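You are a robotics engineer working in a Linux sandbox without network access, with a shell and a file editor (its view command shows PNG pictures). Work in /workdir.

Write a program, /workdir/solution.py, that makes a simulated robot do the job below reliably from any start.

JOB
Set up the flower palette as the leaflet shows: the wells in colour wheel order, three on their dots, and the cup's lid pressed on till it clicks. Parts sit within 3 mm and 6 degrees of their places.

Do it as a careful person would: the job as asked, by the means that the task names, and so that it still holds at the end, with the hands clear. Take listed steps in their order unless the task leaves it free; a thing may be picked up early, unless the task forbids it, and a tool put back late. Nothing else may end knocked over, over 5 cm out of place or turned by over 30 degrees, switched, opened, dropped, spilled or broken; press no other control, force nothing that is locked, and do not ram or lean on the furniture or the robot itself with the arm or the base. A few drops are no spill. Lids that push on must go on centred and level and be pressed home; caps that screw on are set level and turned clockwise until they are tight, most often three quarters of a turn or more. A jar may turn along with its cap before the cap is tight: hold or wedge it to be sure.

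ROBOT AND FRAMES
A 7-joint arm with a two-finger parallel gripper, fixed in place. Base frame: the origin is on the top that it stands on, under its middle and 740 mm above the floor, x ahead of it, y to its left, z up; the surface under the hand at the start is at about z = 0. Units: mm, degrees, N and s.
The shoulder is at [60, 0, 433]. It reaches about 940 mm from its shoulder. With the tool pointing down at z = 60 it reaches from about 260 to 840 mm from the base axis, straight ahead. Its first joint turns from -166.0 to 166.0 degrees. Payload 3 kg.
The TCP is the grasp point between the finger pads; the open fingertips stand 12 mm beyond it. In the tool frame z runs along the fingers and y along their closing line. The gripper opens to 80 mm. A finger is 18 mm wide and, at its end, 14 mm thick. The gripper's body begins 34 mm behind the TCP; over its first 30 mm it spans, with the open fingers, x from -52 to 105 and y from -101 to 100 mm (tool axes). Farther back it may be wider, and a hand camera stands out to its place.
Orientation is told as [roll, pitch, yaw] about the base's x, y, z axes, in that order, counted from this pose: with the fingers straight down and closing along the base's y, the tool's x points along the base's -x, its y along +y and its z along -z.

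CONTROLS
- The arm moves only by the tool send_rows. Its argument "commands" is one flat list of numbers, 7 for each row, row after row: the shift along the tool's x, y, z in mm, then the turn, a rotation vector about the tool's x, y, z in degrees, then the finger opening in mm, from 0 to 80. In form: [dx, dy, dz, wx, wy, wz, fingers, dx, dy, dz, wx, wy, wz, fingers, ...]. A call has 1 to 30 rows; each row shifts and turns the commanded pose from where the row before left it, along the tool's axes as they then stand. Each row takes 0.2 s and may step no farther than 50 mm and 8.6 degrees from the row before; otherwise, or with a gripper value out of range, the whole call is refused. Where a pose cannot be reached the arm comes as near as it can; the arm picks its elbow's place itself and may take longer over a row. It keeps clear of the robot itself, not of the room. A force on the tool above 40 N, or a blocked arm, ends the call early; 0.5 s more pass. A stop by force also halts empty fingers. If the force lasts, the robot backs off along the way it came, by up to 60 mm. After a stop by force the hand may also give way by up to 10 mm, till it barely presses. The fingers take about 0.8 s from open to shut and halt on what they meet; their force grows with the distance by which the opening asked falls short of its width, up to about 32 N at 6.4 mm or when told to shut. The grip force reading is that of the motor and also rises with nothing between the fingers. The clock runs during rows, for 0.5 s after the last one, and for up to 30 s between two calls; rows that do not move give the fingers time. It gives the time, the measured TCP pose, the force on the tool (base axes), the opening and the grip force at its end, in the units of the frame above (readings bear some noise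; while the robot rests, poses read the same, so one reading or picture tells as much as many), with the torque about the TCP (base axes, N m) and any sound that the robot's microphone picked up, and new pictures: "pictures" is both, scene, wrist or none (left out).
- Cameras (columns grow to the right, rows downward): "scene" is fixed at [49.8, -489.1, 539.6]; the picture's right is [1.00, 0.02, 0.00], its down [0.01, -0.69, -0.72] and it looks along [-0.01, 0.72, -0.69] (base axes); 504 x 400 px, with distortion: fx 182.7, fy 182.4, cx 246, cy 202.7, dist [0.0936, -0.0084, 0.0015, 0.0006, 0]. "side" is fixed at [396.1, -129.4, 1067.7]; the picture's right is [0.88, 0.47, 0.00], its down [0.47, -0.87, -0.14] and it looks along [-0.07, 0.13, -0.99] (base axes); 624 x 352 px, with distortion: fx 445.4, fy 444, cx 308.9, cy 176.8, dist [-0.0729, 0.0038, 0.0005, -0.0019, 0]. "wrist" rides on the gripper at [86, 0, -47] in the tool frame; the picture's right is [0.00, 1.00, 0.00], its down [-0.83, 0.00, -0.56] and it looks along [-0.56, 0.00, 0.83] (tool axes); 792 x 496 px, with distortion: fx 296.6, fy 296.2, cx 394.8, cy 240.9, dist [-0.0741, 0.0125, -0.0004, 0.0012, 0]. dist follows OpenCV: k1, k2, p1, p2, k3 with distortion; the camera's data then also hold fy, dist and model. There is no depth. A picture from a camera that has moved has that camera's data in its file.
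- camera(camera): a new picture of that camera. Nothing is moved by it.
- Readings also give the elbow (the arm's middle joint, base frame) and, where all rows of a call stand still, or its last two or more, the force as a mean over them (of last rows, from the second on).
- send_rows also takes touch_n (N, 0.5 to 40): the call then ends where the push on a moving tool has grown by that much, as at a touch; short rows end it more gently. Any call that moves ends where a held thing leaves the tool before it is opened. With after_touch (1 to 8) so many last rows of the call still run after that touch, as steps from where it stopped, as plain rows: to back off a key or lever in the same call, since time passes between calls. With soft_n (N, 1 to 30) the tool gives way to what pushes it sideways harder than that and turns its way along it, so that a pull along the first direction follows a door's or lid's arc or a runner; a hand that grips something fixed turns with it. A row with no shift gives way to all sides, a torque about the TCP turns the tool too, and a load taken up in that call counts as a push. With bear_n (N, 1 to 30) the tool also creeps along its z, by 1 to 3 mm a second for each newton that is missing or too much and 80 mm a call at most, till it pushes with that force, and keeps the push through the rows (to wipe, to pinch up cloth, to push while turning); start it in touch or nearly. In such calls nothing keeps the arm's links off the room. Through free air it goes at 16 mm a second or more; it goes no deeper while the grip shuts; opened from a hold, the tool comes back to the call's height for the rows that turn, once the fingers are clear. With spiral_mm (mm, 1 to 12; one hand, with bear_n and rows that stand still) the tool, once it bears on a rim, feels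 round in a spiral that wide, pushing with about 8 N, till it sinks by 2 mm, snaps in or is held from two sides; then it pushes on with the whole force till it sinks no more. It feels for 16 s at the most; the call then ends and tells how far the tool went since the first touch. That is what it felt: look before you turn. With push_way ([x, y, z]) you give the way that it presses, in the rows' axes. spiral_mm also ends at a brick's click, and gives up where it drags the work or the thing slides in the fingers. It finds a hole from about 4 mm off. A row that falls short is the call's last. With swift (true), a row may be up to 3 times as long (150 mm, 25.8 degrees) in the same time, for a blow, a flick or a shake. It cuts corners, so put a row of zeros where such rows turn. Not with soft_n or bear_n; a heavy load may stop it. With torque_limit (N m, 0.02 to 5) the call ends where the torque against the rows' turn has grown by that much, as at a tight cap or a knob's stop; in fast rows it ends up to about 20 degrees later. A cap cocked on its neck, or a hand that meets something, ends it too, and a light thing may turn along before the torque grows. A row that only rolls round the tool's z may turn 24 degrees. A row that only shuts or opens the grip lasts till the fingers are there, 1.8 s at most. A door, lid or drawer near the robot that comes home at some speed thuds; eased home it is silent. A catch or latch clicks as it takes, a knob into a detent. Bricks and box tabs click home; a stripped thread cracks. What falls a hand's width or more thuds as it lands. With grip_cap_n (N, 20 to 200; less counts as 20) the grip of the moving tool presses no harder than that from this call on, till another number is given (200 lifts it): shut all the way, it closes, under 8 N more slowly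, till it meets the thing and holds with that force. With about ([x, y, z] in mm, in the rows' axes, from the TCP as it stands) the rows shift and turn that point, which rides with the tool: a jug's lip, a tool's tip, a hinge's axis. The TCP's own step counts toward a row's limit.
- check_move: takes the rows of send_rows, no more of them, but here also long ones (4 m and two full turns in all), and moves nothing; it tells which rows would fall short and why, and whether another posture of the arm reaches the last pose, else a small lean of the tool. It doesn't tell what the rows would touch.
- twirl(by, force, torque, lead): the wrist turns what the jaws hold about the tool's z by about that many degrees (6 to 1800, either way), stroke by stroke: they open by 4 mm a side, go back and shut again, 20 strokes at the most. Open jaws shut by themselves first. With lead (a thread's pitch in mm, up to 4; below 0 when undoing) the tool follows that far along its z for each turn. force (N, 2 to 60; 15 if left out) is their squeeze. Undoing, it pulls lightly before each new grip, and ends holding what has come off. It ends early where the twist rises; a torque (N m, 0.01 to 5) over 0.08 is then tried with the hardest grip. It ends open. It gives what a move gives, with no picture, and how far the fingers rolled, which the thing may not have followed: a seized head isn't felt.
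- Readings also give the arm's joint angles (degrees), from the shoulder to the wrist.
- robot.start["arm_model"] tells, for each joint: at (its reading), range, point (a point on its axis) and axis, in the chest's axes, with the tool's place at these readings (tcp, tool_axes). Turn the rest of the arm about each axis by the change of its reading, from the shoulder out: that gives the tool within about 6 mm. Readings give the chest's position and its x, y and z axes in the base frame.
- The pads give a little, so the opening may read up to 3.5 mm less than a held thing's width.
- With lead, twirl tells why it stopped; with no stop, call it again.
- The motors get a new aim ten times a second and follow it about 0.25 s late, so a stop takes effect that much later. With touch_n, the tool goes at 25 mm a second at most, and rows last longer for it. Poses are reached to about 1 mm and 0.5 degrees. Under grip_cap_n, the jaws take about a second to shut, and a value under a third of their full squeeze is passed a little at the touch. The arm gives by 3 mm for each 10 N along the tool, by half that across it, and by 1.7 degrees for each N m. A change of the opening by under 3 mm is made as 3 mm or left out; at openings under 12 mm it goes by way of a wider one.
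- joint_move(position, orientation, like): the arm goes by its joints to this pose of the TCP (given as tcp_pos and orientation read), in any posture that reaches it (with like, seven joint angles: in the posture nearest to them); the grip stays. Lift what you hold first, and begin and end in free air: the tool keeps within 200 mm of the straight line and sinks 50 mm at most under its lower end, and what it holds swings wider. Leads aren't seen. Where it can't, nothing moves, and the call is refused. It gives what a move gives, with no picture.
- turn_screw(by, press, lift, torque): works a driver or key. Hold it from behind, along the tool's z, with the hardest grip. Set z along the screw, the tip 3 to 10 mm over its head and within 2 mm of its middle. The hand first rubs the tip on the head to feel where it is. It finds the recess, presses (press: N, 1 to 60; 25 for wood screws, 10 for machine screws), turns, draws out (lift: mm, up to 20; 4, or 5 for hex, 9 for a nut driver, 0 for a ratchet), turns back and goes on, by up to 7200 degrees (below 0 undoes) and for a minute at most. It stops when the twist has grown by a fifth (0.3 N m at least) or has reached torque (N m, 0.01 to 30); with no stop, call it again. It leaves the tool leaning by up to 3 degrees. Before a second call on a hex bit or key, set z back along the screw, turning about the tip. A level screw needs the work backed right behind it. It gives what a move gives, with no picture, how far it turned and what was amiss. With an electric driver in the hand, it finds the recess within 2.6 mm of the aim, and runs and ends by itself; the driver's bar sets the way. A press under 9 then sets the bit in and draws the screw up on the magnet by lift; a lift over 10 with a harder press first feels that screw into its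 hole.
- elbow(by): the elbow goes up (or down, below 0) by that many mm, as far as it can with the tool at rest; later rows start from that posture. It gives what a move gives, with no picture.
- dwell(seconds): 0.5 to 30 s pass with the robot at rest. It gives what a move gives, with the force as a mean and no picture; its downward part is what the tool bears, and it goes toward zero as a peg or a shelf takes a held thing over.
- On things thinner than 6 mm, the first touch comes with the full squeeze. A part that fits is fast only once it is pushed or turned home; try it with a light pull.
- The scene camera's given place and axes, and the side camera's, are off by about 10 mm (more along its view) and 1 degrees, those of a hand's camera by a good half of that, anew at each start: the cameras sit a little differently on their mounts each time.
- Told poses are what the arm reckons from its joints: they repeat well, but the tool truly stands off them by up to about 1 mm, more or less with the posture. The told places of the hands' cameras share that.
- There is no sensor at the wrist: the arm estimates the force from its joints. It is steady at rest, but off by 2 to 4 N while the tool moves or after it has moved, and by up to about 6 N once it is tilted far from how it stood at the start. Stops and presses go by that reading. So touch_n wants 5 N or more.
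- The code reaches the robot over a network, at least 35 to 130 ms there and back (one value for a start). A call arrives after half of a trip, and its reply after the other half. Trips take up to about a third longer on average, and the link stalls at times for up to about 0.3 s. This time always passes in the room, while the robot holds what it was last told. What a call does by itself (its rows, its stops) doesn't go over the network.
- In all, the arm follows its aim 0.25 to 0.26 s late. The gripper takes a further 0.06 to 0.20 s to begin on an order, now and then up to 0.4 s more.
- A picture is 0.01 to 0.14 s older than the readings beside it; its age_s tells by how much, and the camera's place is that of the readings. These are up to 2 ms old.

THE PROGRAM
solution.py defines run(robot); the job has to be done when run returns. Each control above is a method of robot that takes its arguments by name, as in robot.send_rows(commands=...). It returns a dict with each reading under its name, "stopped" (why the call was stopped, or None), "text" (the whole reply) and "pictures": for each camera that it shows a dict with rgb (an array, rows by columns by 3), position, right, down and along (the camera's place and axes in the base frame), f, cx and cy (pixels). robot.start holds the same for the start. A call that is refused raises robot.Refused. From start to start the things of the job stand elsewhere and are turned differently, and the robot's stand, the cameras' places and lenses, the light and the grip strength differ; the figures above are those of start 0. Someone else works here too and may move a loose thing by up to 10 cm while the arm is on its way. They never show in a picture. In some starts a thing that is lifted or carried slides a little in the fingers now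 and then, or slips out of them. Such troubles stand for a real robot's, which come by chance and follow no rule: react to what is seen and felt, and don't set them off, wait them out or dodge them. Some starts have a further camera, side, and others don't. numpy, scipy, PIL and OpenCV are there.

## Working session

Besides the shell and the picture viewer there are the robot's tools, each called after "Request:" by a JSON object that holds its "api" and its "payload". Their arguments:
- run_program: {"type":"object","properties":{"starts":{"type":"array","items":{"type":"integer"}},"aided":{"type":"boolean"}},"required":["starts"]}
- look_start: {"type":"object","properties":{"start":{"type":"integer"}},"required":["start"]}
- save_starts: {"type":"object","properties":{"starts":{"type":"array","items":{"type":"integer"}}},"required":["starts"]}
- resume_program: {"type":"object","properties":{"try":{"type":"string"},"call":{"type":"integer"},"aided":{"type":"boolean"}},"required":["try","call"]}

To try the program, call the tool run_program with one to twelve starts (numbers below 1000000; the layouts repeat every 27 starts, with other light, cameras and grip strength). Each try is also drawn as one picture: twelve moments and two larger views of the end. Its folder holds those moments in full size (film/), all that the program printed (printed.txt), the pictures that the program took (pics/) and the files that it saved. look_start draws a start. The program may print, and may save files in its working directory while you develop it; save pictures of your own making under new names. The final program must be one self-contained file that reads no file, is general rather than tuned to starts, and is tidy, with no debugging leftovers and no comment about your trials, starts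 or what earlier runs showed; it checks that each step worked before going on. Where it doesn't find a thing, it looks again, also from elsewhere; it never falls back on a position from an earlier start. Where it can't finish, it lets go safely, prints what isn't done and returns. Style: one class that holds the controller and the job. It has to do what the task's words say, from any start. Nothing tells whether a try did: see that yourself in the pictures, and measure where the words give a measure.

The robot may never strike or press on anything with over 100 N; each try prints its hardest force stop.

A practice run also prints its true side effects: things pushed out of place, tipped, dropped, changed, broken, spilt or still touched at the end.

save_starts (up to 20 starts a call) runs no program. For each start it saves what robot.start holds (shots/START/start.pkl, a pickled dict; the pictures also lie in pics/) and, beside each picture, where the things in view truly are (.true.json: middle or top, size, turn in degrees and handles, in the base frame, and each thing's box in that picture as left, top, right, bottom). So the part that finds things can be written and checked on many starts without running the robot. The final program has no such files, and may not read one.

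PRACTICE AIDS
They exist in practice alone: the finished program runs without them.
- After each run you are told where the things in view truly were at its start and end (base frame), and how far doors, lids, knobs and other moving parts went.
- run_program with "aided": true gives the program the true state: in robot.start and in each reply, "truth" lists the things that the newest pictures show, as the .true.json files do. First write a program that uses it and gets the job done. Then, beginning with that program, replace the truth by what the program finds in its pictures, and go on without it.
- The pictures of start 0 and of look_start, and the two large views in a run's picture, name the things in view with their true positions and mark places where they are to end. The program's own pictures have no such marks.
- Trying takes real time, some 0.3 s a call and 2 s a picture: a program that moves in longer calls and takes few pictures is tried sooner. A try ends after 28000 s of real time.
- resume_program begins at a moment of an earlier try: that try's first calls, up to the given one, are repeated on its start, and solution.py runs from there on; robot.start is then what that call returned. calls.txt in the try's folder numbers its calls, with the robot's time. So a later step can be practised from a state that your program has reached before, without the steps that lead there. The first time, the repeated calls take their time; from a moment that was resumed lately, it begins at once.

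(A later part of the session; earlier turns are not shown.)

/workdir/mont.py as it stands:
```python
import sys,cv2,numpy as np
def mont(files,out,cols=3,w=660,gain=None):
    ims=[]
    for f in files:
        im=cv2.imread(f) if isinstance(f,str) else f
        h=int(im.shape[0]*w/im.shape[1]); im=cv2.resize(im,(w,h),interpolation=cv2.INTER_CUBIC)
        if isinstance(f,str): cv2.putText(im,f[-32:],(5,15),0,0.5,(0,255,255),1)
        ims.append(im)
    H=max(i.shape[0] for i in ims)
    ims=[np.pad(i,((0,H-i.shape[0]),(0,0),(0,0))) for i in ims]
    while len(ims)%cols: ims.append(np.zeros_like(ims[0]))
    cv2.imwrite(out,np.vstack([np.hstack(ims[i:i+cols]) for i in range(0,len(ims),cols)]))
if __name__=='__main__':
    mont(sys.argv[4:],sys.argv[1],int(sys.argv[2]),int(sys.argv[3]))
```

View /workdir/pics/m1.png

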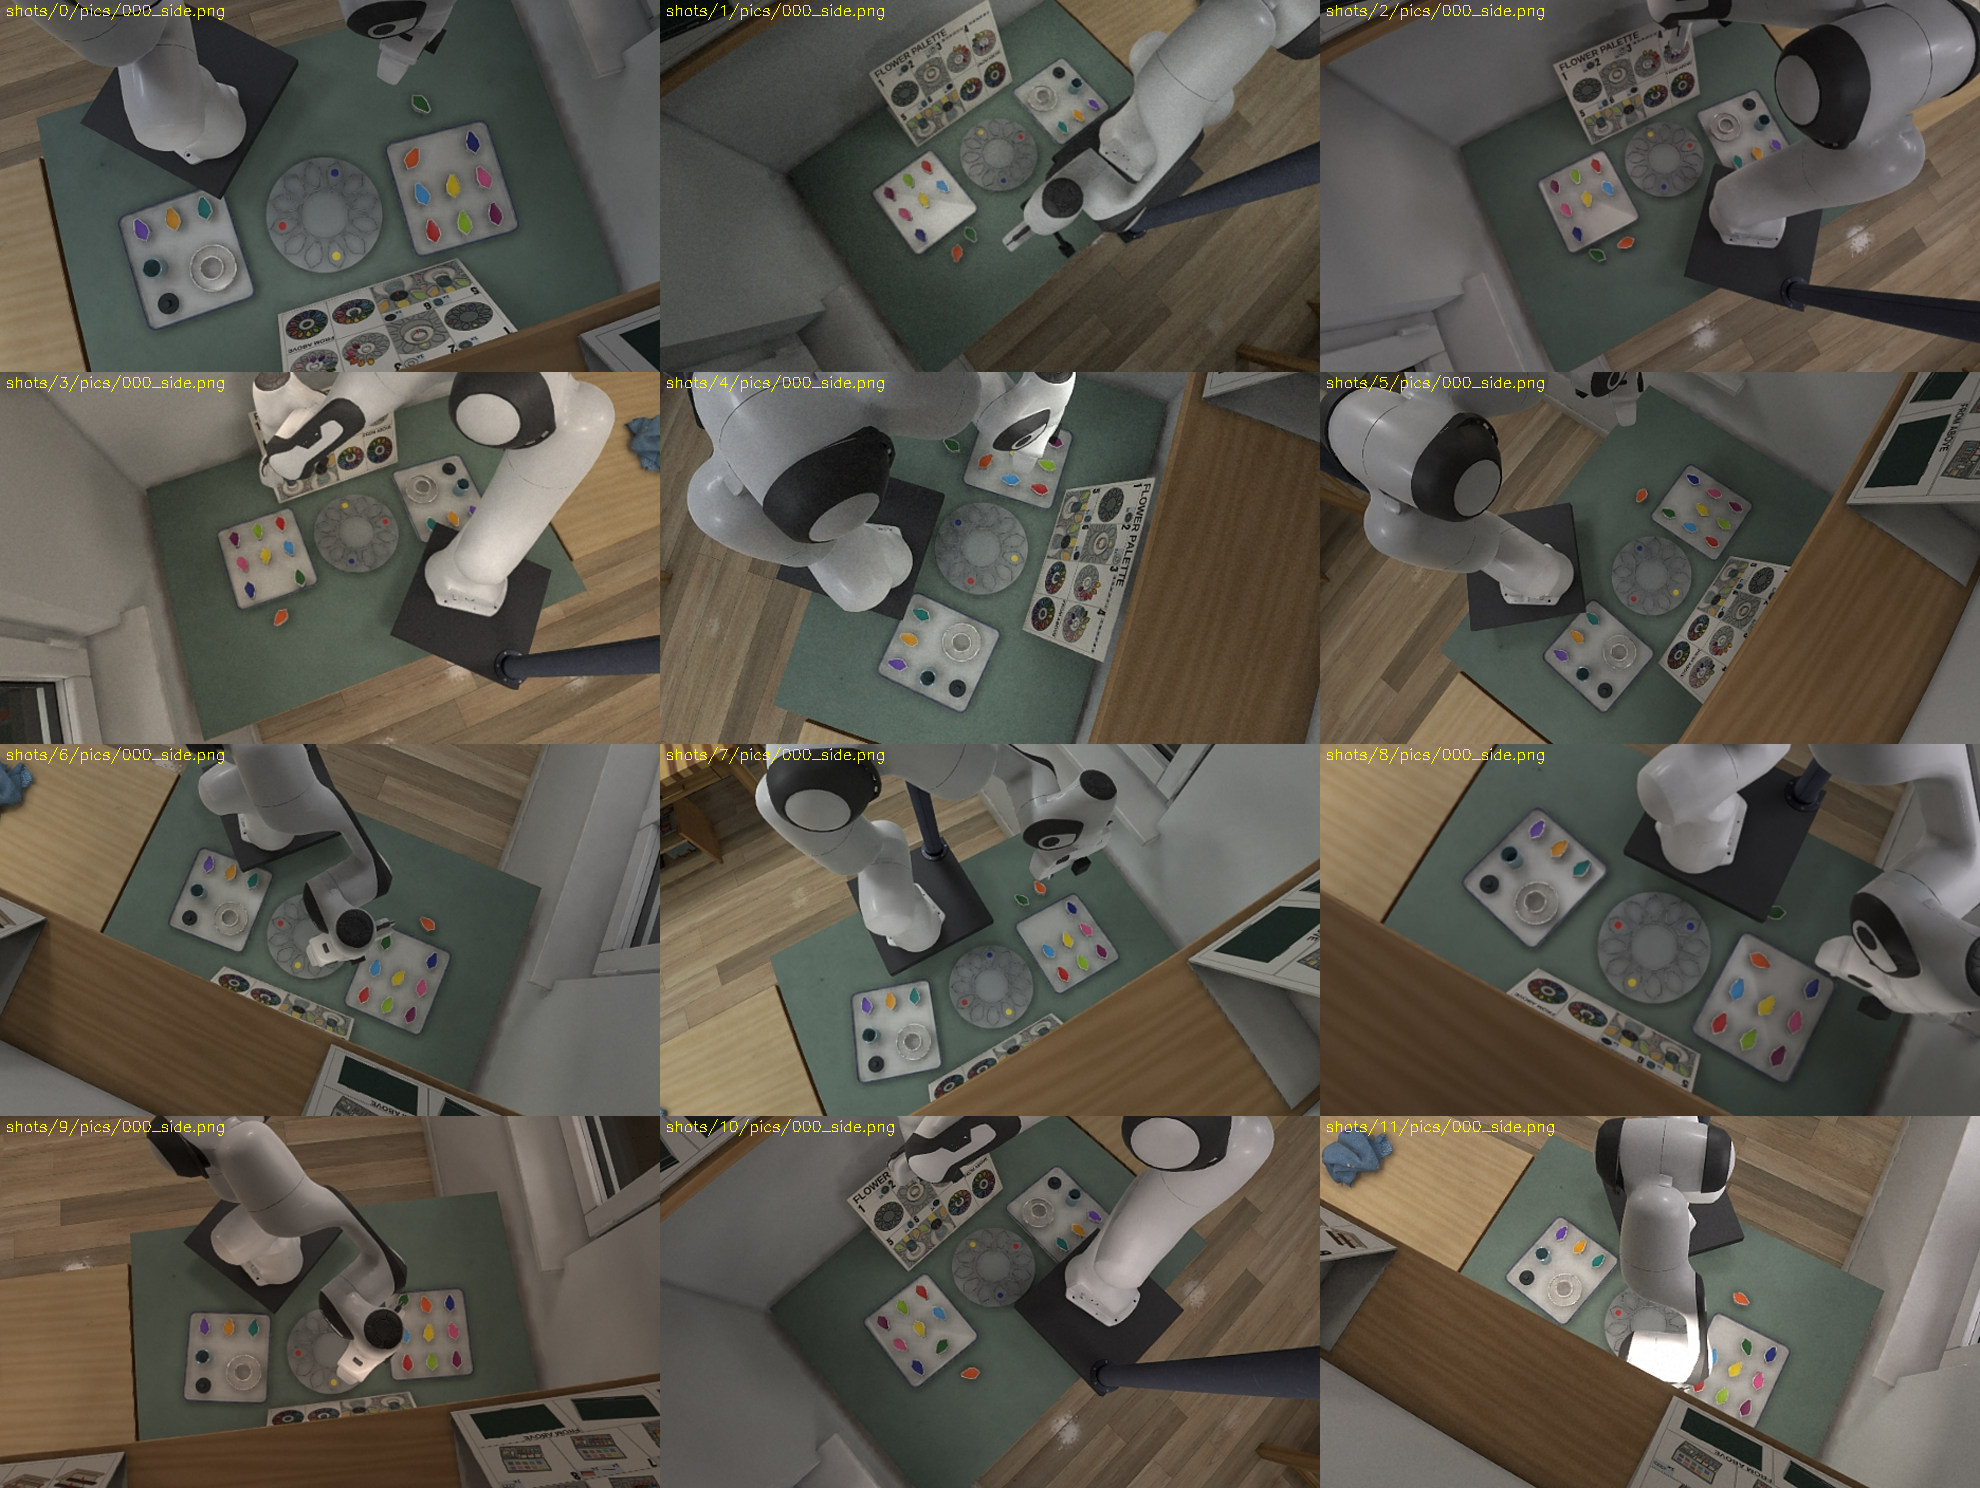

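```bash
cd /workdir; python3 mont.py pics/m1.png 4 504 shots/{0,1,2,3,4,5,6,7,8,9,10,35}/pics/000_scene.png;python3 mont.py pics/m2.png 3 660 shots/{3,6,9,10,13,18,22,24,25,30,33,35}/pics/000_wrist.png
python3 - <<'E'
import json,pickle,numpy as np
for s in [8,35,1,2,19,21]:
    th={}
    for c in ['scene','wrist','side']:
        for t in json.load(open(f'shots/{s}/pics/000_{c}.true.json'))['things']: th[t['name']]=t
    b=th['palette base']; a=np.radians(b['yaw']); R=np.array([[np.cos(a),np.sin(a)],[-np.sin(a),np.cos(a)]])
    print(s,b['centre'],b['yaw'],'robot',R@-np.array(b['centre'][:2]))
    for n,t in th.items(): print('  ',n,t['centre'],t['size'],t['yaw'],np.round(R@(np.array(t['centre'][:2])-b['centre'][:2])),t['yaw']-b['yaw'],{k:v for k,v in t.items() if k not in('name','centre','size','yaw','box','tilt','foot_top_z')})
E
```

```text
8 [295.0, 25.0, 10.0] -93.0 robot [  40.40484546 -293.28731385]
   palette base [295.0, 25.0, 10.0] [262.0, 262.0, 19.0] -93.0 [0. 0.] 0.0 {}
   yellow well [300.0, 312.0, 14.0] [32.0, 56.0, 20.0] -104.0 [-287.  -10.] -11.0 {}
   amber well [191.0, -286.0, 14.0] [32.0, 56.0, 20.0] -104.0 [316. -88.] -11.0 {}
   orange well [214.0, 254.0, 14.0] [32.0, 56.0, 20.0] 175.0 [-224.  -93.] 268.0 {}
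   red well [383.0, 235.0, 14.0] [32.0, 56.0, 20.0] -93.0 [-214.   77.] 0.0 {}
   rose well [302.0, 386.0, 14.0] [32.0, 56.0, 20.0] -81.0 [-361.  -12.] 12.0 {}
   plum well [388.0, 383.0, 14.0] [32.0, 56.0, 20.0] -94.0 [-362.   74.] -1.0 {}
   violet well [173.0, -357.0, 14.0] [32.0, 56.0, 20.0] -94.0 [ 388. -102.] -1.0 {}
   ultramarine well [216.0, 389.0, 14.0] [32.0, 56.0, 20.0] -95.0 [-359.  -98.] -2.0 {}
   sky blue well [297.0, 238.0, 14.0] [32.0, 56.0, 20.0] -83.0 [-213.   -9.] 10.0 {}
   teal well [210.0, -214.0, 14.0] [32.0, 56.0, 20.0] -108.0 [243. -72.] -15.0 {}
   green well [94.0, 238.0, 10.0] [32.0, 56.0, 20.0] 27.0 [-202. -212.] 120.0 {}
   lime well [386.0, 309.0, 14.0] [32.0, 56.0, 20.0] -97.0 [-288.   76.] -4.0 {}
   round mixing dish [331.0, -268.0, 17.0] [104.0, 104.0, 26.0] 76.0 [291.  51.] 169.0 {}
   dipper cup [263.0, -372.0, 27.0] [44.0, 44.0, 46.0] 76.0 [398. -11.] 169.0 {}
   dipper lid [344.0, -393.0, 17.0] [47.0, 46.0, 25.0] 76.0 [415.  71.] 169.0 {}
35 [295.0, 25.0, 10.0] -93.0 robot [  40.40484546 -293.28731385]
   palette base [295.0, 25.0, 10.0] [262.0, 262.0, 19.0] -93.0 [0. 0.] 0.0 {}
   yellow well [300.0, 312.0, 14.0] [32.0, 56.0, 20.0] -104.0 [-287.  -10.] -11.0 {}
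   amber well [191.0, -286.0, 14.0] [32.0, 56.0, 20.0] -104.0 [316. -88.] -11.0 {}
   orange well [214.0, 254.0, 14.0] [32.0, 56.0, 20.0] 175.0 [-224.  -93.] 268.0 {}
   red well [383.0, 235.0, 14.0] [32.0, 56.0, 20.0] -93.0 [-214.   77.] 0.0 {}
   rose well [302.0, 386.0, 14.0] [32.0, 56.0, 20.0] -81.0 [-361.  -12.] 12.0 {}
   plum well [388.0, 383.0, 14.0] [32.0, 56.0, 20.0] -94.0 [-362.   74.] -1.0 {}
   violet well [173.0, -357.0, 14.0] [32.0, 56.0, 20.0] -94.0 [ 388. -102.] -1.0 {}
   ultramarine well [216.0, 389.0, 14.0] [32.0, 56.0, 20.0] -95.0 [-359.  -98.] -2.0 {}
   sky blue well [297.0, 238.0, 14.0] [32.0, 56.0, 20.0] -83.0 [-213.   -9.] 10.0 {}
   teal well [210.0, -214.0, 14.0] [32.0, 56.0, 20.0] -108.0 [243. -72.] -15.0 {}
   lime well [386.0, 309.0, 14.0] [32.0, 56.0, 20.0] -97.0 [-288.   76.] -4.0 {}
   round mixing dish [331.0, -268.0, 17.0] [104.0, 104.0, 26.0] 76.0 [291.  51.] 169.0 {}
   dipper cup [263.0, -372.0, 27.0] [44.0, 44.0, 46.0] 76.0 [398. -11.] 169.0 {}
   dipper lid [344.0, -393.0, 17.0] [47.0, 46.0, 25.0] 76.0 [415.  71.] 169.0 {}
   petal well tray [300.0, 312.0, 7.0] [250.0, 270.0, 14.0] -92.0 [-287.  -10.] 1.0 {}
1 [280.0, 320.0, 10.0] -90.0 robot [ 320. -280.]
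   palette base [280.0, 320.0, 10.0] [262.0, 262.0, 19.0] -90.0 [0. 0.] 0.0 {}
   yellow well [304.0, 612.0, 14.0] [32.0, 56.0, 20.0] -102.0 [-292.   24.] -12.0 {}
   amber well [215.0, 14.0, 14.0] [32.0, 56.0, 20.0] -91.0 [306. -65.] -1.0 {}
   orange well [104.0, 630.0, 10.0] [32.0, 56.0, 20.0] -133.0 [-310. -176.] -43.0 {}
   red well [390.0, 537.0, 14.0] [32.0, 56.0, 20.0] -91.0 [-217.  110.] -1.0 {}
   rose well [304.0, 686.0, 14.0] [32.0, 56.0, 20.0] -79.0 [-366.   24.] 11.0 {}
   plum well [390.0, 685.0, 14.0] [32.0, 56.0, 20.0] -92.0 [-365.  110.] -2.0 {}
   violet well [214.0, -60.0, 14.0] [32.0, 56.0, 20.0] -81.0 [380. -66.] 9.0 {}
   ultramarine well [218.0, 686.0, 14.0] [32.0, 56.0, 20.0] -93.0 [-366.  -62.] -3.0 {}
   sky blue well [304.0, 538.0, 14.0] [32.0, 56.0, 20.0] -81.0 [-218.   24.] 9.0 {}
   teal well [216.0, 88.0, 14.0] [32.0, 56.0, 20.0] -95.0 [232. -64.] -5.0 {}
   green well [124.0, 562.0, 10.0] [32.0, 56.0, 20.0] -93.0 [-242. -156.] -3.0 {}
   lime well [390.0, 611.0, 14.0] [32.0, 56.0, 20.0] -95.0 [-291.  110.] -5.0 {}
   round mixing dish [347.0, 65.0, 17.0] [104.0, 104.0, 26.0] 89.0 [255.  67.] 179.0 {}
   dipper cup [305.0, -53.0, 27.0] [44.0, 44.0, 46.0] 89.0 [373.  25.] 179.0 {}
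   dipper lid [388.0, -54.0, 17.0] [47.0, 46.0, 25.0] 89.0 [374. 108.] 179.0 {}
2 [302.0, -131.0, 10.0] -135.0 robot [ 120.91525958 -306.17723625]
   palette base [302.0, -131.0, 10.0] [262.0, 262.0, 19.0] -135.0 [0. 0.] 0.0 {}
   yellow well [499.0, 74.0, 14.0] [32.0, 56.0, 20.0] -147.0 [-284.   -6.] -12.0 {}
   amber well [10.0, -235.0, 14.0] [32.0, 56.0, 20.0] -139.0 [ 280. -133.] -4.0 {}
   orange well [338.0, 169.0, 10.0] [32.0, 56.0, 20.0] 130.0 [-238. -187.] 265.0 {}
   red well [507.0, -39.0, 14.0] [32.0, 56.0, 20.0] -136.0 [-210.   80.] -1.0 {}
   rose well [551.0, 126.0, 14.0] [32.0, 56.0, 20.0] -124.0 [-358.   -6.] 11.0 {}
   plum well [612.0, 66.0, 14.0] [32.0, 56.0, 20.0] -137.0 [-359.   80.] -2.0 {}
   violet well [-46.0, -284.0, 14.0] [32.0, 56.0, 20.0] -129.0 [ 354. -138.] 6.0 {}
   ultramarine well [490.0, 187.0, 14.0] [32.0, 56.0, 20.0] -138.0 [-358.  -92.] -3.0 {}
   sky blue well [446.0, 22.0, 14.0] [32.0, 56.0, 20.0] -126.0 [-210.   -6.] 9.0 {}
   teal well [67.0, -187.0, 14.0] [32.0, 56.0, 20.0] -143.0 [ 206. -127.] -8.0 {}
   green well [410.0, 230.0, 10.0] [32.0, 56.0, 20.0] 81.0 [-332. -179.] 216.0 {}
   lime well [559.0, 13.0, 14.0] [32.0, 56.0, 20.0] -140.0 [-284.   80.] -5.0 {}
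   round mixing dish [135.0, -301.0, 17.0] [104.0, 104.0, 26.0] 41.0 [238.   2.] 176.0 {}
   dipper cup [19.0, -347.0, 27.0] [44.0, 44.0, 46.0] 41.0 [353. -47.] 176.0 {}
   dipper lid [73.0, -411.0, 17.0] [47.0, 46.0, 25.0] 41.0 [360.  36.] 176.0 {}
19 [220.0, -194.0, 10.0] -133.0 robot [   8.1570211  -293.20549621]
   palette base [220.0, -194.0, 10.0] [262.0, 262.0, 19.0] -133.0 [0. 0.] 0.0 {}
   yellow well [428.0, 3.0, 14.0] [32.0, 56.0, 20.0] -147.0 [-286.   18.] -14.0 {}
   amber well [-84.0, -325.0, 14.0] [32.0, 56.0, 20.0] -131.0 [ 303. -133.] 2.0 {}
   orange well [277.0, 147.0, 10.0] [32.0, 56.0, 20.0] -81.0 [-288. -191.] 52.0 {}
   red well [436.0, -110.0, 14.0] [32.0, 56.0, 20.0] -136.0 [-209.  101.] -3.0 {}
   rose well [480.0, 56.0, 14.0] [32.0, 56.0, 20.0] -124.0 [-360.   20.] 9.0 {}
   plum well [541.0, -5.0, 14.0] [32.0, 56.0, 20.0] -137.0 [-357.  106.] -4.0 {}
   violet well [-132.0, -381.0, 14.0] [32.0, 56.0, 20.0] -121.0 [ 377. -130.] 12.0 {}
   ultramarine well [419.0, 117.0, 14.0] [32.0, 56.0, 20.0] -138.0 [-363.  -67.] -5.0 {}
   sky blue well [375.0, -49.0, 14.0] [32.0, 56.0, 20.0] -126.0 [-212.   14.] 7.0 {}
   teal well [-35.0, -269.0, 14.0] [32.0, 56.0, 20.0] -135.0 [ 229. -135.] -2.0 {}
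   green well [315.0, 12.0, 14.0] [32.0, 56.0, 20.0] -127.0 [-215.  -71.] 6.0 {}
   lime well [489.0, -57.0, 14.0] [32.0, 56.0, 20.0] -140.0 [-284.  103.] -7.0 {}
   round mixing dish [50.0, -371.0, 17.0] [104.0, 104.0, 26.0] 49.0 [245.  -4.] 182.0 {}
   dipper cup [-58.0, -434.0, 27.0] [44.0, 44.0, 46.0] 49.0 [365. -40.] 182.0 {}
   dipper lid [5.0, -488.0, 17.0] [47.0, 46.0, 25.0] 49.0 [362.  43.] 182.0 {}
21 [291.0, 320.0, 10.0] -95.0 robot [ 344.14462453 -262.00281947]
   palette base [291.0, 320.0, 10.0] [262.0, 262.0, 19.0] -95.0 [0. 0.] 0.0 {}
   yellow well [300.0, 605.0, 14.0] [32.0, 56.0, 20.0] -102.0 [-285.  -16.] -7.0 {}
   amber well [181.0, 2.0, 14.0] [32.0, 56.0, 20.0] -89.0 [326. -82.] 6.0 {}
   orange well [214.0, 567.0, 14.0] [32.0, 56.0, 20.0] -1.0 [-239.  -98.] 94.0 {}
   red well [386.0, 531.0, 14.0] [32.0, 56.0, 20.0] -91.0 [-218.   76.] 4.0 {}
   rose well [300.0, 679.0, 14.0] [32.0, 56.0, 20.0] -79.0 [-358.  -22.] 16.0 {}
   plum well [386.0, 679.0, 14.0] [32.0, 56.0, 20.0] -92.0 [-366.   63.] 3.0 {}
   violet well [183.0, -72.0, 14.0] [32.0, 56.0, 20.0] -79.0 [400. -73.] 16.0 {}
   ultramarine well [214.0, 679.0, 14.0] [32.0, 56.0, 20.0] -93.0 [-351. -108.] 2.0 {}
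   sky blue well [300.0, 531.0, 14.0] [32.0, 56.0, 20.0] -81.0 [-211.   -9.] 14.0 {}
   teal well [179.0, 76.0, 14.0] [32.0, 56.0, 20.0] -93.0 [253. -90.] 2.0 {}
   green well [95.0, 575.0, 10.0] [32.0, 56.0, 20.0] -94.0 [-237. -217.] 1.0 {}
   lime well [386.0, 605.0, 14.0] [32.0, 56.0, 20.0] -95.0 [-292.   70.] 0.0 {}
   round mixing dish [311.0, 58.0, 17.0] [104.0, 104.0, 26.0] 91.0 [259.  43.] 186.0 {}
   dipper cup [274.0, -61.0, 27.0] [44.0, 44.0, 46.0] 91.0 [381.  16.] 186.0 {}
   dipper lid [357.0, -59.0, 17.0] [47.0, 46.0, 25.0] 91.0 [372.  99.] 186.0 {}
```

View /workdir/pics/m1.png

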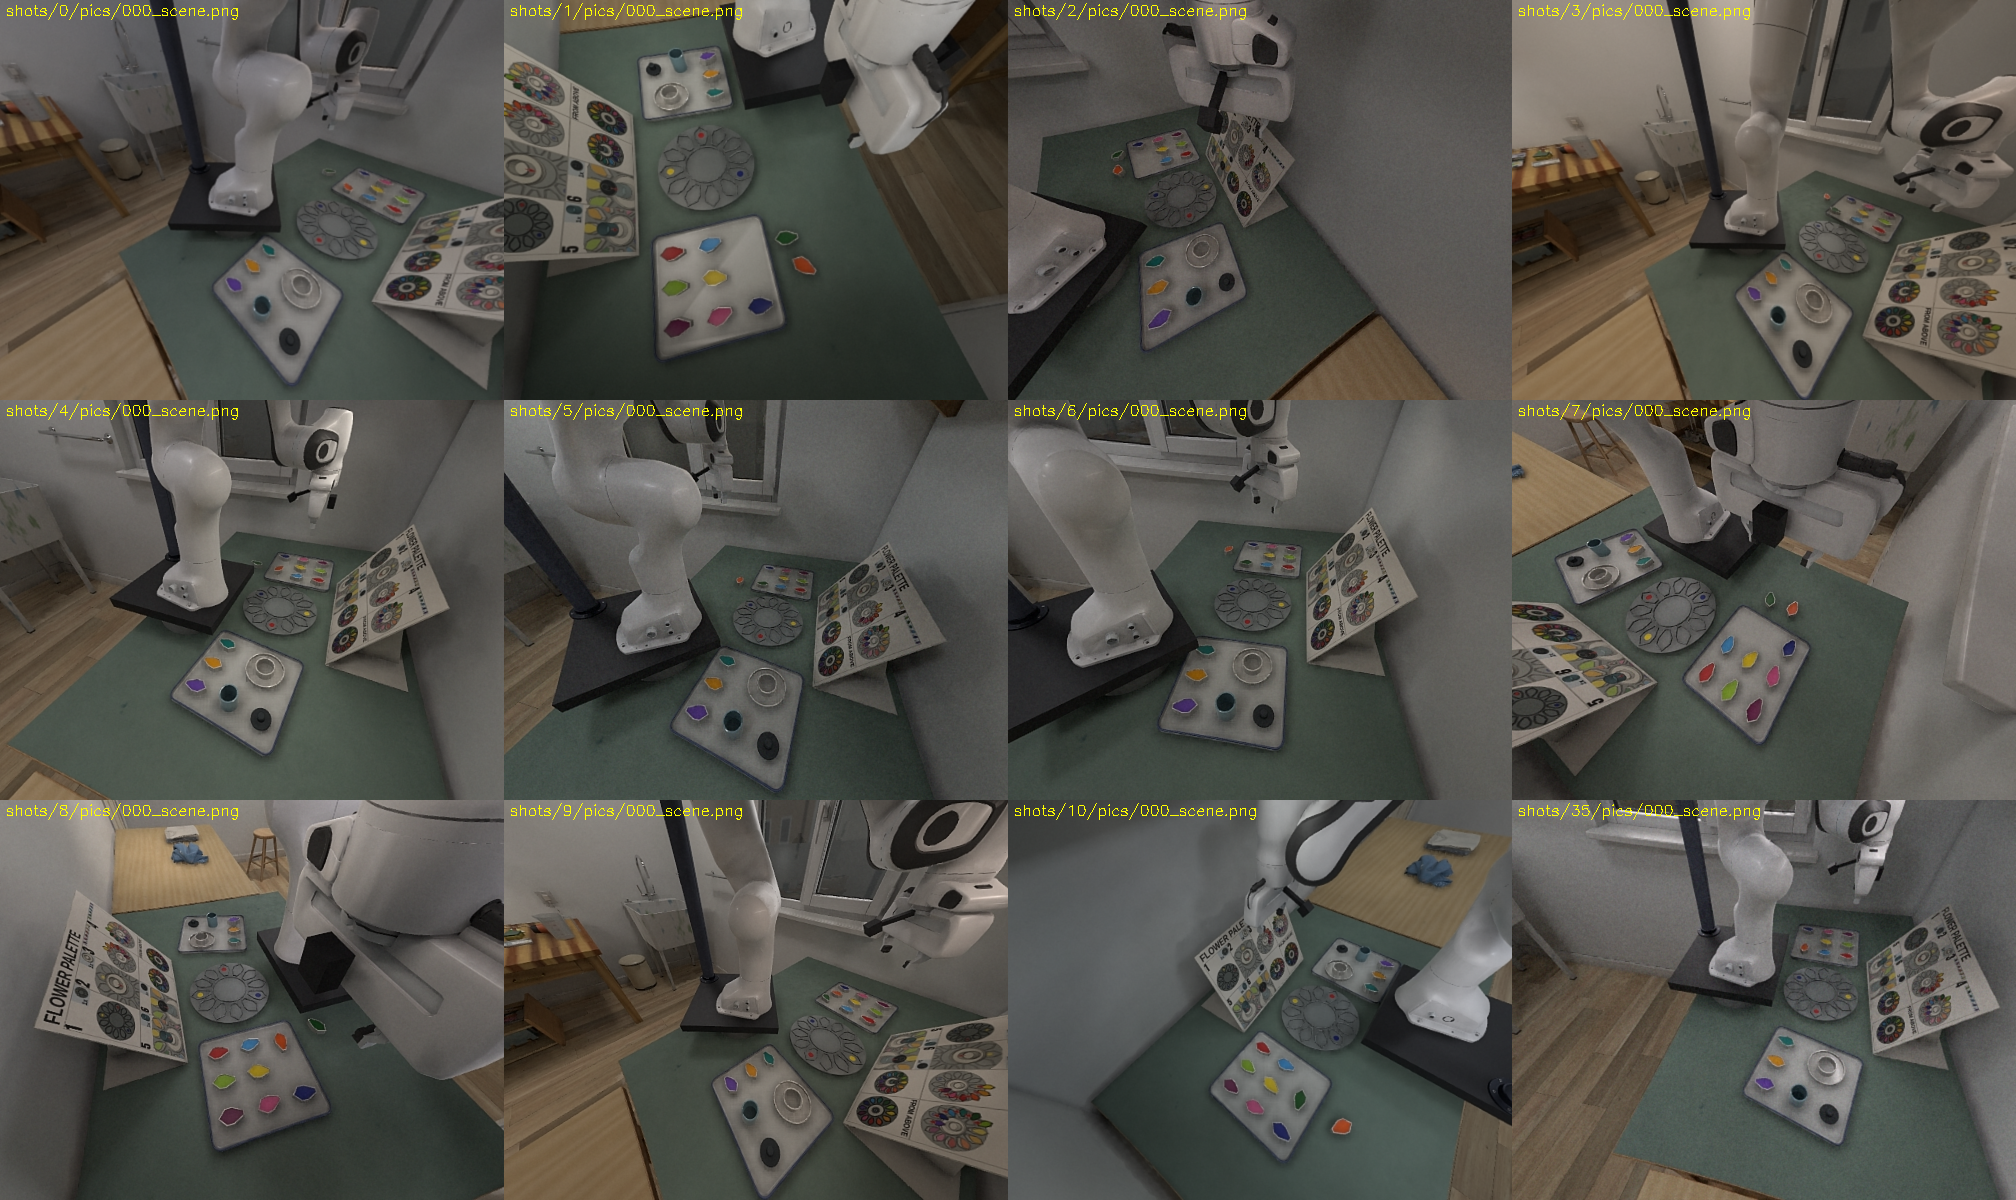

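View /workdir/pics/m2.png

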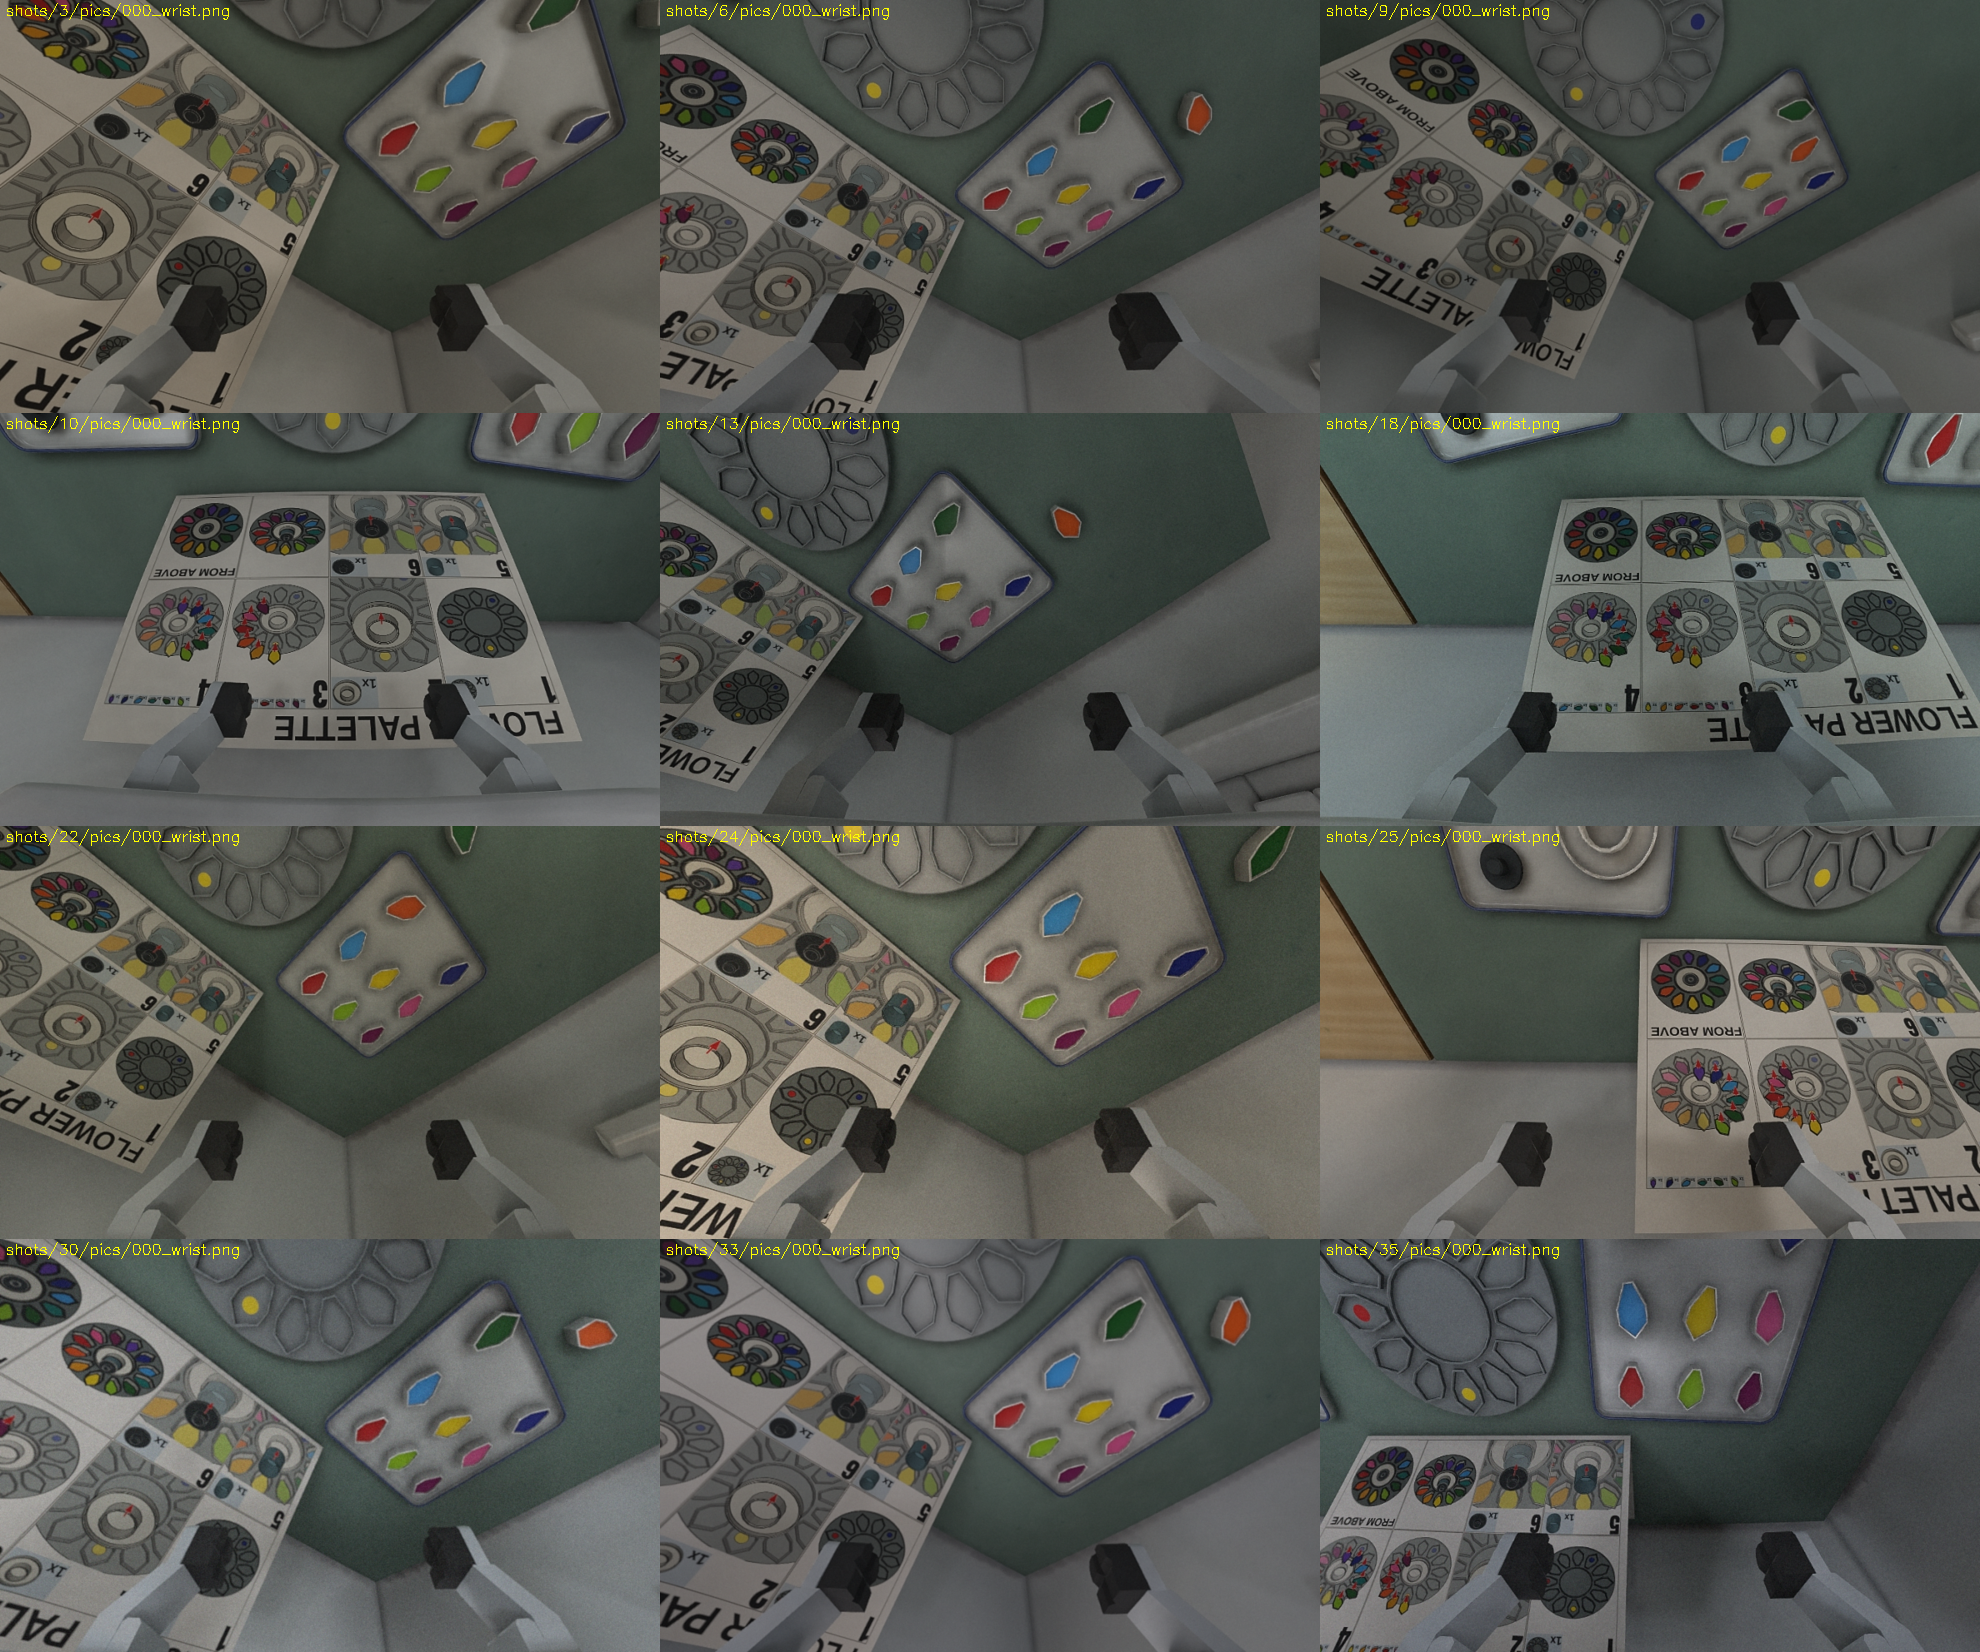

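```bash
cd /workdir; python3 - <<'E'
import cv2
im=cv2.imread('shots/25/pics/000_wrist.png')[120:,370:]
im=cv2.resize(im[::-1,::-1],None,fx=4,fy=4,interpolation=cv2.INTER_CUBIC); cv2.imwrite('pics/a.png',cv2.convertScaleAbs(im,alpha=1.4))
im=cv2.imread('shots/18/pics/000_wrist.png')[90:420,250:]
im=cv2.resize(im[::-1,::-1],None,fx=3.5,fy=3.5,interpolation=cv2.INTER_CUBIC); cv2.imwrite('pics/b.png',cv2.convertScaleAbs(im,alpha=1.5))
E
for s in $(seq 0 39); do python3 -c "
import json
d=json.load(open('shots/$s/pics/000_wrist.json'));import pickle;p=pickle.load(open('shots/$s/start.pkl','rb'))
import numpy as np
print($s,np.round(np.array(d['position'])-p['tcp_pos'],1),d['along'],d['right'],d['f'],d['cx'],d['cy'],d['dist'],p['chest position'],p['arm_model']['range'][6])"; done
```

```text
0 [-85.2   0.1  47.2] [0.5633, -0.0015, -0.8263] [0.002, 1.0, -0.0005] 296.6 394.8 240.9 [-0.0741, 0.0125, -0.0004, 0.0012, 0] [0.0, -0.0, 433.0] [-209.0, 119.0]
1 [-85.3   0.2  47.6] [0.5609, 0.0002, -0.8279] [0.0015, 1.0, 0.0012] 296.6 394.8 240.9 [-0.0741, 0.0125, -0.0004, 0.0012, 0] [0.1, 0.1, 433.1] [-209.0, 119.0]
2 [-85.2   0.   47.4] [0.562, -0.0005, -0.8272] [0.0011, 1.0, 0.0002] 296.6 394.8 240.9 [-0.0741, 0.0125, -0.0004, 0.0012, 0] [0.2, -0.0, 433.1] [-209.0, 119.0]
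3 [-85.9   0.6  47. ] [0.564, -0.0005, -0.8257] [0.0006, 1.0, -0.0003] 296.6 394.8 240.9 [-0.0741, 0.0125, -0.0004, 0.0012, 0] [0.2, -0.1, 433.0] [-209.0, 119.0]
4 [-85.6   0.2  47.1] [0.5622, 0.0003, -0.827] [-0.0001, 1.0, 0.0003] 296.6 394.8 240.9 [-0.0741, 0.0125, -0.0004, 0.0012, 0] [0.1, -0.1, 433.0] [-209.0, 119.0]
5 [-86.1  -0.3  47.4] [0.563, -0.0014, -0.8265] [0.0004, 1.0, -0.0013] 296.6 394.8 240.9 [-0.0741, 0.0125, -0.0004, 0.0012, 0] [0.1, -0.0, 433.0] [-209.0, 119.0]
6 [-85.1   0.1  47.4] [0.5638, -0.0012, -0.8259] [0.0016, 1.0, -0.0003] 296.6 394.8 240.9 [-0.0741, 0.0125, -0.0004, 0.0012, 0] [0.1, -0.1, 433.0] [-209.0, 119.0]
7 [-85.1   0.   47.6] [0.5632, 0.0014, -0.8264] [-0.0017, 1.0, 0.0005] 296.6 394.8 240.9 [-0.0741, 0.0125, -0.0004, 0.0012, 0] [-0.1, 0.0, 433.1] [-209.0, 119.0]
8 [-85.3  -0.6  47.3] [0.5618, 0.0027, -0.8273] [-0.0035, 1.0, 0.0008] 296.6 394.8 240.9 [-0.0741, 0.0125, -0.0004, 0.0012, 0] [0.0, 0.0, 433.0] [-209.0, 119.0]
9 [-86.    0.8  47.4] [0.563, 0.0007, -0.8264] [0.0005, 1.0, 0.0012] 296.6 394.8 240.9 [-0.0741, 0.0125, -0.0004, 0.0012, 0] [0.1, -0.1, 433.1] [-209.0, 119.0]
10 [-85.5  -0.6  47.2] [0.563, -0.0019, -0.8265] [0.001, 1.0, -0.0017] 296.6 394.8 240.9 [-0.0741, 0.0125, -0.0004, 0.0012, 0] [0.1, 0.1, 433.0] [-209.0, 119.0]
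11 [-85.9  -0.8  47. ] [0.5647, 0.0003, -0.8253] [-0.003, 1.0, -0.0017] 296.6 394.8 240.9 [-0.0741, 0.0125, -0.0004, 0.0012, 0] [0.2, -0.1, 433.0] [-209.0, 119.0]
12 [-85.5   0.6  47.1] [0.5636, -0.002, -0.826] [0.0055, 1.0, 0.0014] 296.6 394.8 240.9 [-0.0741, 0.0125, -0.0004, 0.0012, 0] [-0.1, -0.0, 433.0] [-209.0, 119.0]
13 [-86.2   0.   47.1] [0.5635, -0.0009, -0.8261] [0.0013, 1.0, -0.0002] 296.6 394.8 240.9 [-0.0741, 0.0125, -0.0004, 0.0012, 0] [0.2, -0.0, 433.0] [-209.0, 119.0]
14 [-85.3  -0.1  47.2] [0.5617, 0.0018, -0.8274] [-0.0007, 1.0, 0.0017] 296.6 394.8 240.9 [-0.0741, 0.0125, -0.0004, 0.0012, 0] [0.1, 0.1, 432.9] [-209.0, 119.0]
15 [-85.8  -0.8  47.4] [0.5626, 0.0014, -0.8268] [-0.0028, 1.0, -0.0001] 296.6 394.8 240.9 [-0.0741, 0.0125, -0.0004, 0.0012, 0] [-0.0, -0.0, 433.2] [-209.0, 119.0]
16 [-86.1  -0.3  47.3] [0.5628, -0.0002, -0.8267] [0.0002, 1.0, -0.0002] 296.6 394.8 240.9 [-0.0741, 0.0125, -0.0004, 0.0012, 0] [0.2, 0.0, 433.0] [-209.0, 119.0]
17 [-85.7  -0.3  46.9] [0.5629, -0.0025, -0.8265] [0.0008, 1.0, -0.0024] 296.6 394.8 240.9 [-0.0741, 0.0125, -0.0004, 0.0012, 0] [-0.2, -0.1, 433.1] [-209.0, 119.0]
18 [-85.2  -0.7  47.3] [0.5626, -0.0002, -0.8267] [0.0007, 1.0, 0.0002] 296.6 394.8 240.9 [-0.0741, 0.0125, -0.0004, 0.0012, 0] [0.1, 0.1, 433.0] [-209.0, 119.0]
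19 [-85.2  -0.9  46.1] [0.5621, 0.0026, -0.8271] [-0.0026, 1.0, 0.0014] 296.6 394.8 240.9 [-0.0741, 0.0125, -0.0004, 0.0012, 0] [0.1, -0.1, 432.8] [-209.0, 119.0]
20 [-86.1   0.6  47.3] [0.5624, 0.0007, -0.8268] [0.0002, 1.0, 0.0009] 296.6 394.8 240.9 [-0.0741, 0.0125, -0.0004, 0.0012, 0] [0.1, 0.0, 432.9] [-209.0, 119.0]
21 [-85.4  -0.6  47.1] [0.5611, -0.001, -0.8277] [0.0012, 1.0, -0.0004] 296.6 394.8 240.9 [-0.0741, 0.0125, -0.0004, 0.0012, 0] [-0.1, 0.1, 432.9] [-209.0, 119.0]
22 [-85.2  -0.2  47.3] [0.562, -0.0024, -0.8271] [0.0036, 1.0, -0.0005] 296.6 394.8 240.9 [-0.0741, 0.0125, -0.0004, 0.0012, 0] [0.0, -0.1, 433.1] [-209.0, 119.0]
23 [-85.3   0.2  47.2] [0.5611, -0.0006, -0.8278] [-0.0011, 1.0, -0.0014] 296.6 394.8 240.9 [-0.0741, 0.0125, -0.0004, 0.0012, 0] [0.1, 0.1, 433.1] [-209.0, 119.0]
24 [-85.1  -0.5  47.4] [0.5625, 0.0005, -0.8268] [0.0005, 1.0, 0.0009] 296.6 394.8 240.9 [-0.0741, 0.0125, -0.0004, 0.0012, 0] [0.1, 0.0, 433.2] [-209.0, 119.0]
25 [-86.2  -0.4  47.1] [0.5634, 0.0019, -0.8261] [-0.0011, 1.0, 0.0015] 296.6 394.8 240.9 [-0.0741, 0.0125, -0.0004, 0.0012, 0] [-0.2, 0.0, 433.0] [-209.0, 119.0]
26 [-85.4   0.6  47.3] [0.5625, 0.0008, -0.8268] [-0.0007, 1.0, 0.0006] 296.6 394.8 240.9 [-0.0741, 0.0125, -0.0004, 0.0012, 0] [-0.0, 0.0, 433.1] [-209.0, 119.0]
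27 [-85.9  -0.1  47.3] [0.5612, 0.0, -0.8277] [0.0014, 1.0, 0.001] 296.6 394.8 240.9 [-0.0741, 0.0125, -0.0004, 0.0012, 0] [0.2, 0.0, 433.0] [-209.0, 119.0]
28 [-85.6   0.4  47.2] [0.5631, 0.0003, -0.8264] [0.0005, 1.0, 0.0007] 296.6 394.8 240.9 [-0.0741, 0.0125, -0.0004, 0.0012, 0] [-0.2, -0.1, 433.1] [-209.0, 119.0]
29 [-85.8   0.6  47.3] [0.5614, 0.0013, -0.8275] [0.0005, 1.0, 0.0019] 296.6 394.8 240.9 [-0.0741, 0.0125, -0.0004, 0.0012, 0] [-0.0, 0.1, 433.0] [-209.0, 119.0]
30 [-85.4   0.3  47. ] [0.5624, -0.0001, -0.8268] [-0.0008, 1.0, -0.0007] 296.6 394.8 240.9 [-0.0741, 0.0125, -0.0004, 0.0012, 0] [0.1, -0.0, 433.2] [-209.0, 119.0]
31 [-86.3   0.4  47.1] [0.5622, -0.0003, -0.8271] [-0.0019, 1.0, -0.0018] 296.6 394.8 240.9 [-0.0741, 0.0125, -0.0004, 0.0012, 0] [-0.0, -0.1, 433.1] [-209.0, 119.0]
32 [-86.2   0.2  47.3] [0.5624, -0.0003, -0.8268] [-0.0015, 1.0, -0.0014] 296.6 394.8 240.9 [-0.0741, 0.0125, -0.0004, 0.0012, 0] [0.0, 0.0, 433.0] [-209.0, 119.0]
33 [-85.4   0.8  47.2] [0.5614, -0.0005, -0.8275] [0.0007, 1.0, -0.0002] 296.6 394.8 240.9 [-0.0741, 0.0125, -0.0004, 0.0012, 0] [0.0, -0.1, 432.9] [-209.0, 119.0]
34 [-85.5   0.2  47.3] [0.5607, -0.0005, -0.828] [-0.0015, 1.0, -0.0016] 296.6 394.8 240.9 [-0.0741, 0.0125, -0.0004, 0.0012, 0] [-0.0, -0.1, 433.2] [-209.0, 119.0]
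35 [-86.4   0.5  47.4] [0.5627, 0.0002, -0.8267] [-0.0003, 1.0, 0.0001] 296.6 394.8 240.9 [-0.0741, 0.0125, -0.0004, 0.0012, 0] [-0.1, -0.0, 432.9] [-209.0, 119.0]
36 [-86.5   0.4  47. ] [0.5619, 0.0007, -0.8272] [-0.0007, 1.0, 0.0005] 296.6 394.8 240.9 [-0.0741, 0.0125, -0.0004, 0.0012, 0] [-0.0, -0.0, 432.8] [-209.0, 119.0]
37 [-85.2   0.4  47.4] [0.5616, 0.0, -0.8274] [-0.0016, 1.0, -0.0011] 296.6 394.8 240.9 [-0.0741, 0.0125, -0.0004, 0.0012, 0] [-0.0, 0.1, 433.0] [-209.0, 119.0]
38 [-85.7  -0.4  47.3] [0.5628, 0.0006, -0.8267] [-0.0014, 1.0, -0.0003] 296.6 394.8 240.9 [-0.0741, 0.0125, -0.0004, 0.0012, 0] [0.0, 0.1, 433.0] [-209.0, 119.0]
39 [-86.2   0.2  47. ] [0.5627, -0.0003, -0.8266] [-0.0009, 1.0, -0.0009] 296.6 394.8 240.9 [-0.0741, 0.0125, -0.0004, 0.0012, 0] [0.0, -0.1, 433.1] [-209.0, 119.0]
```

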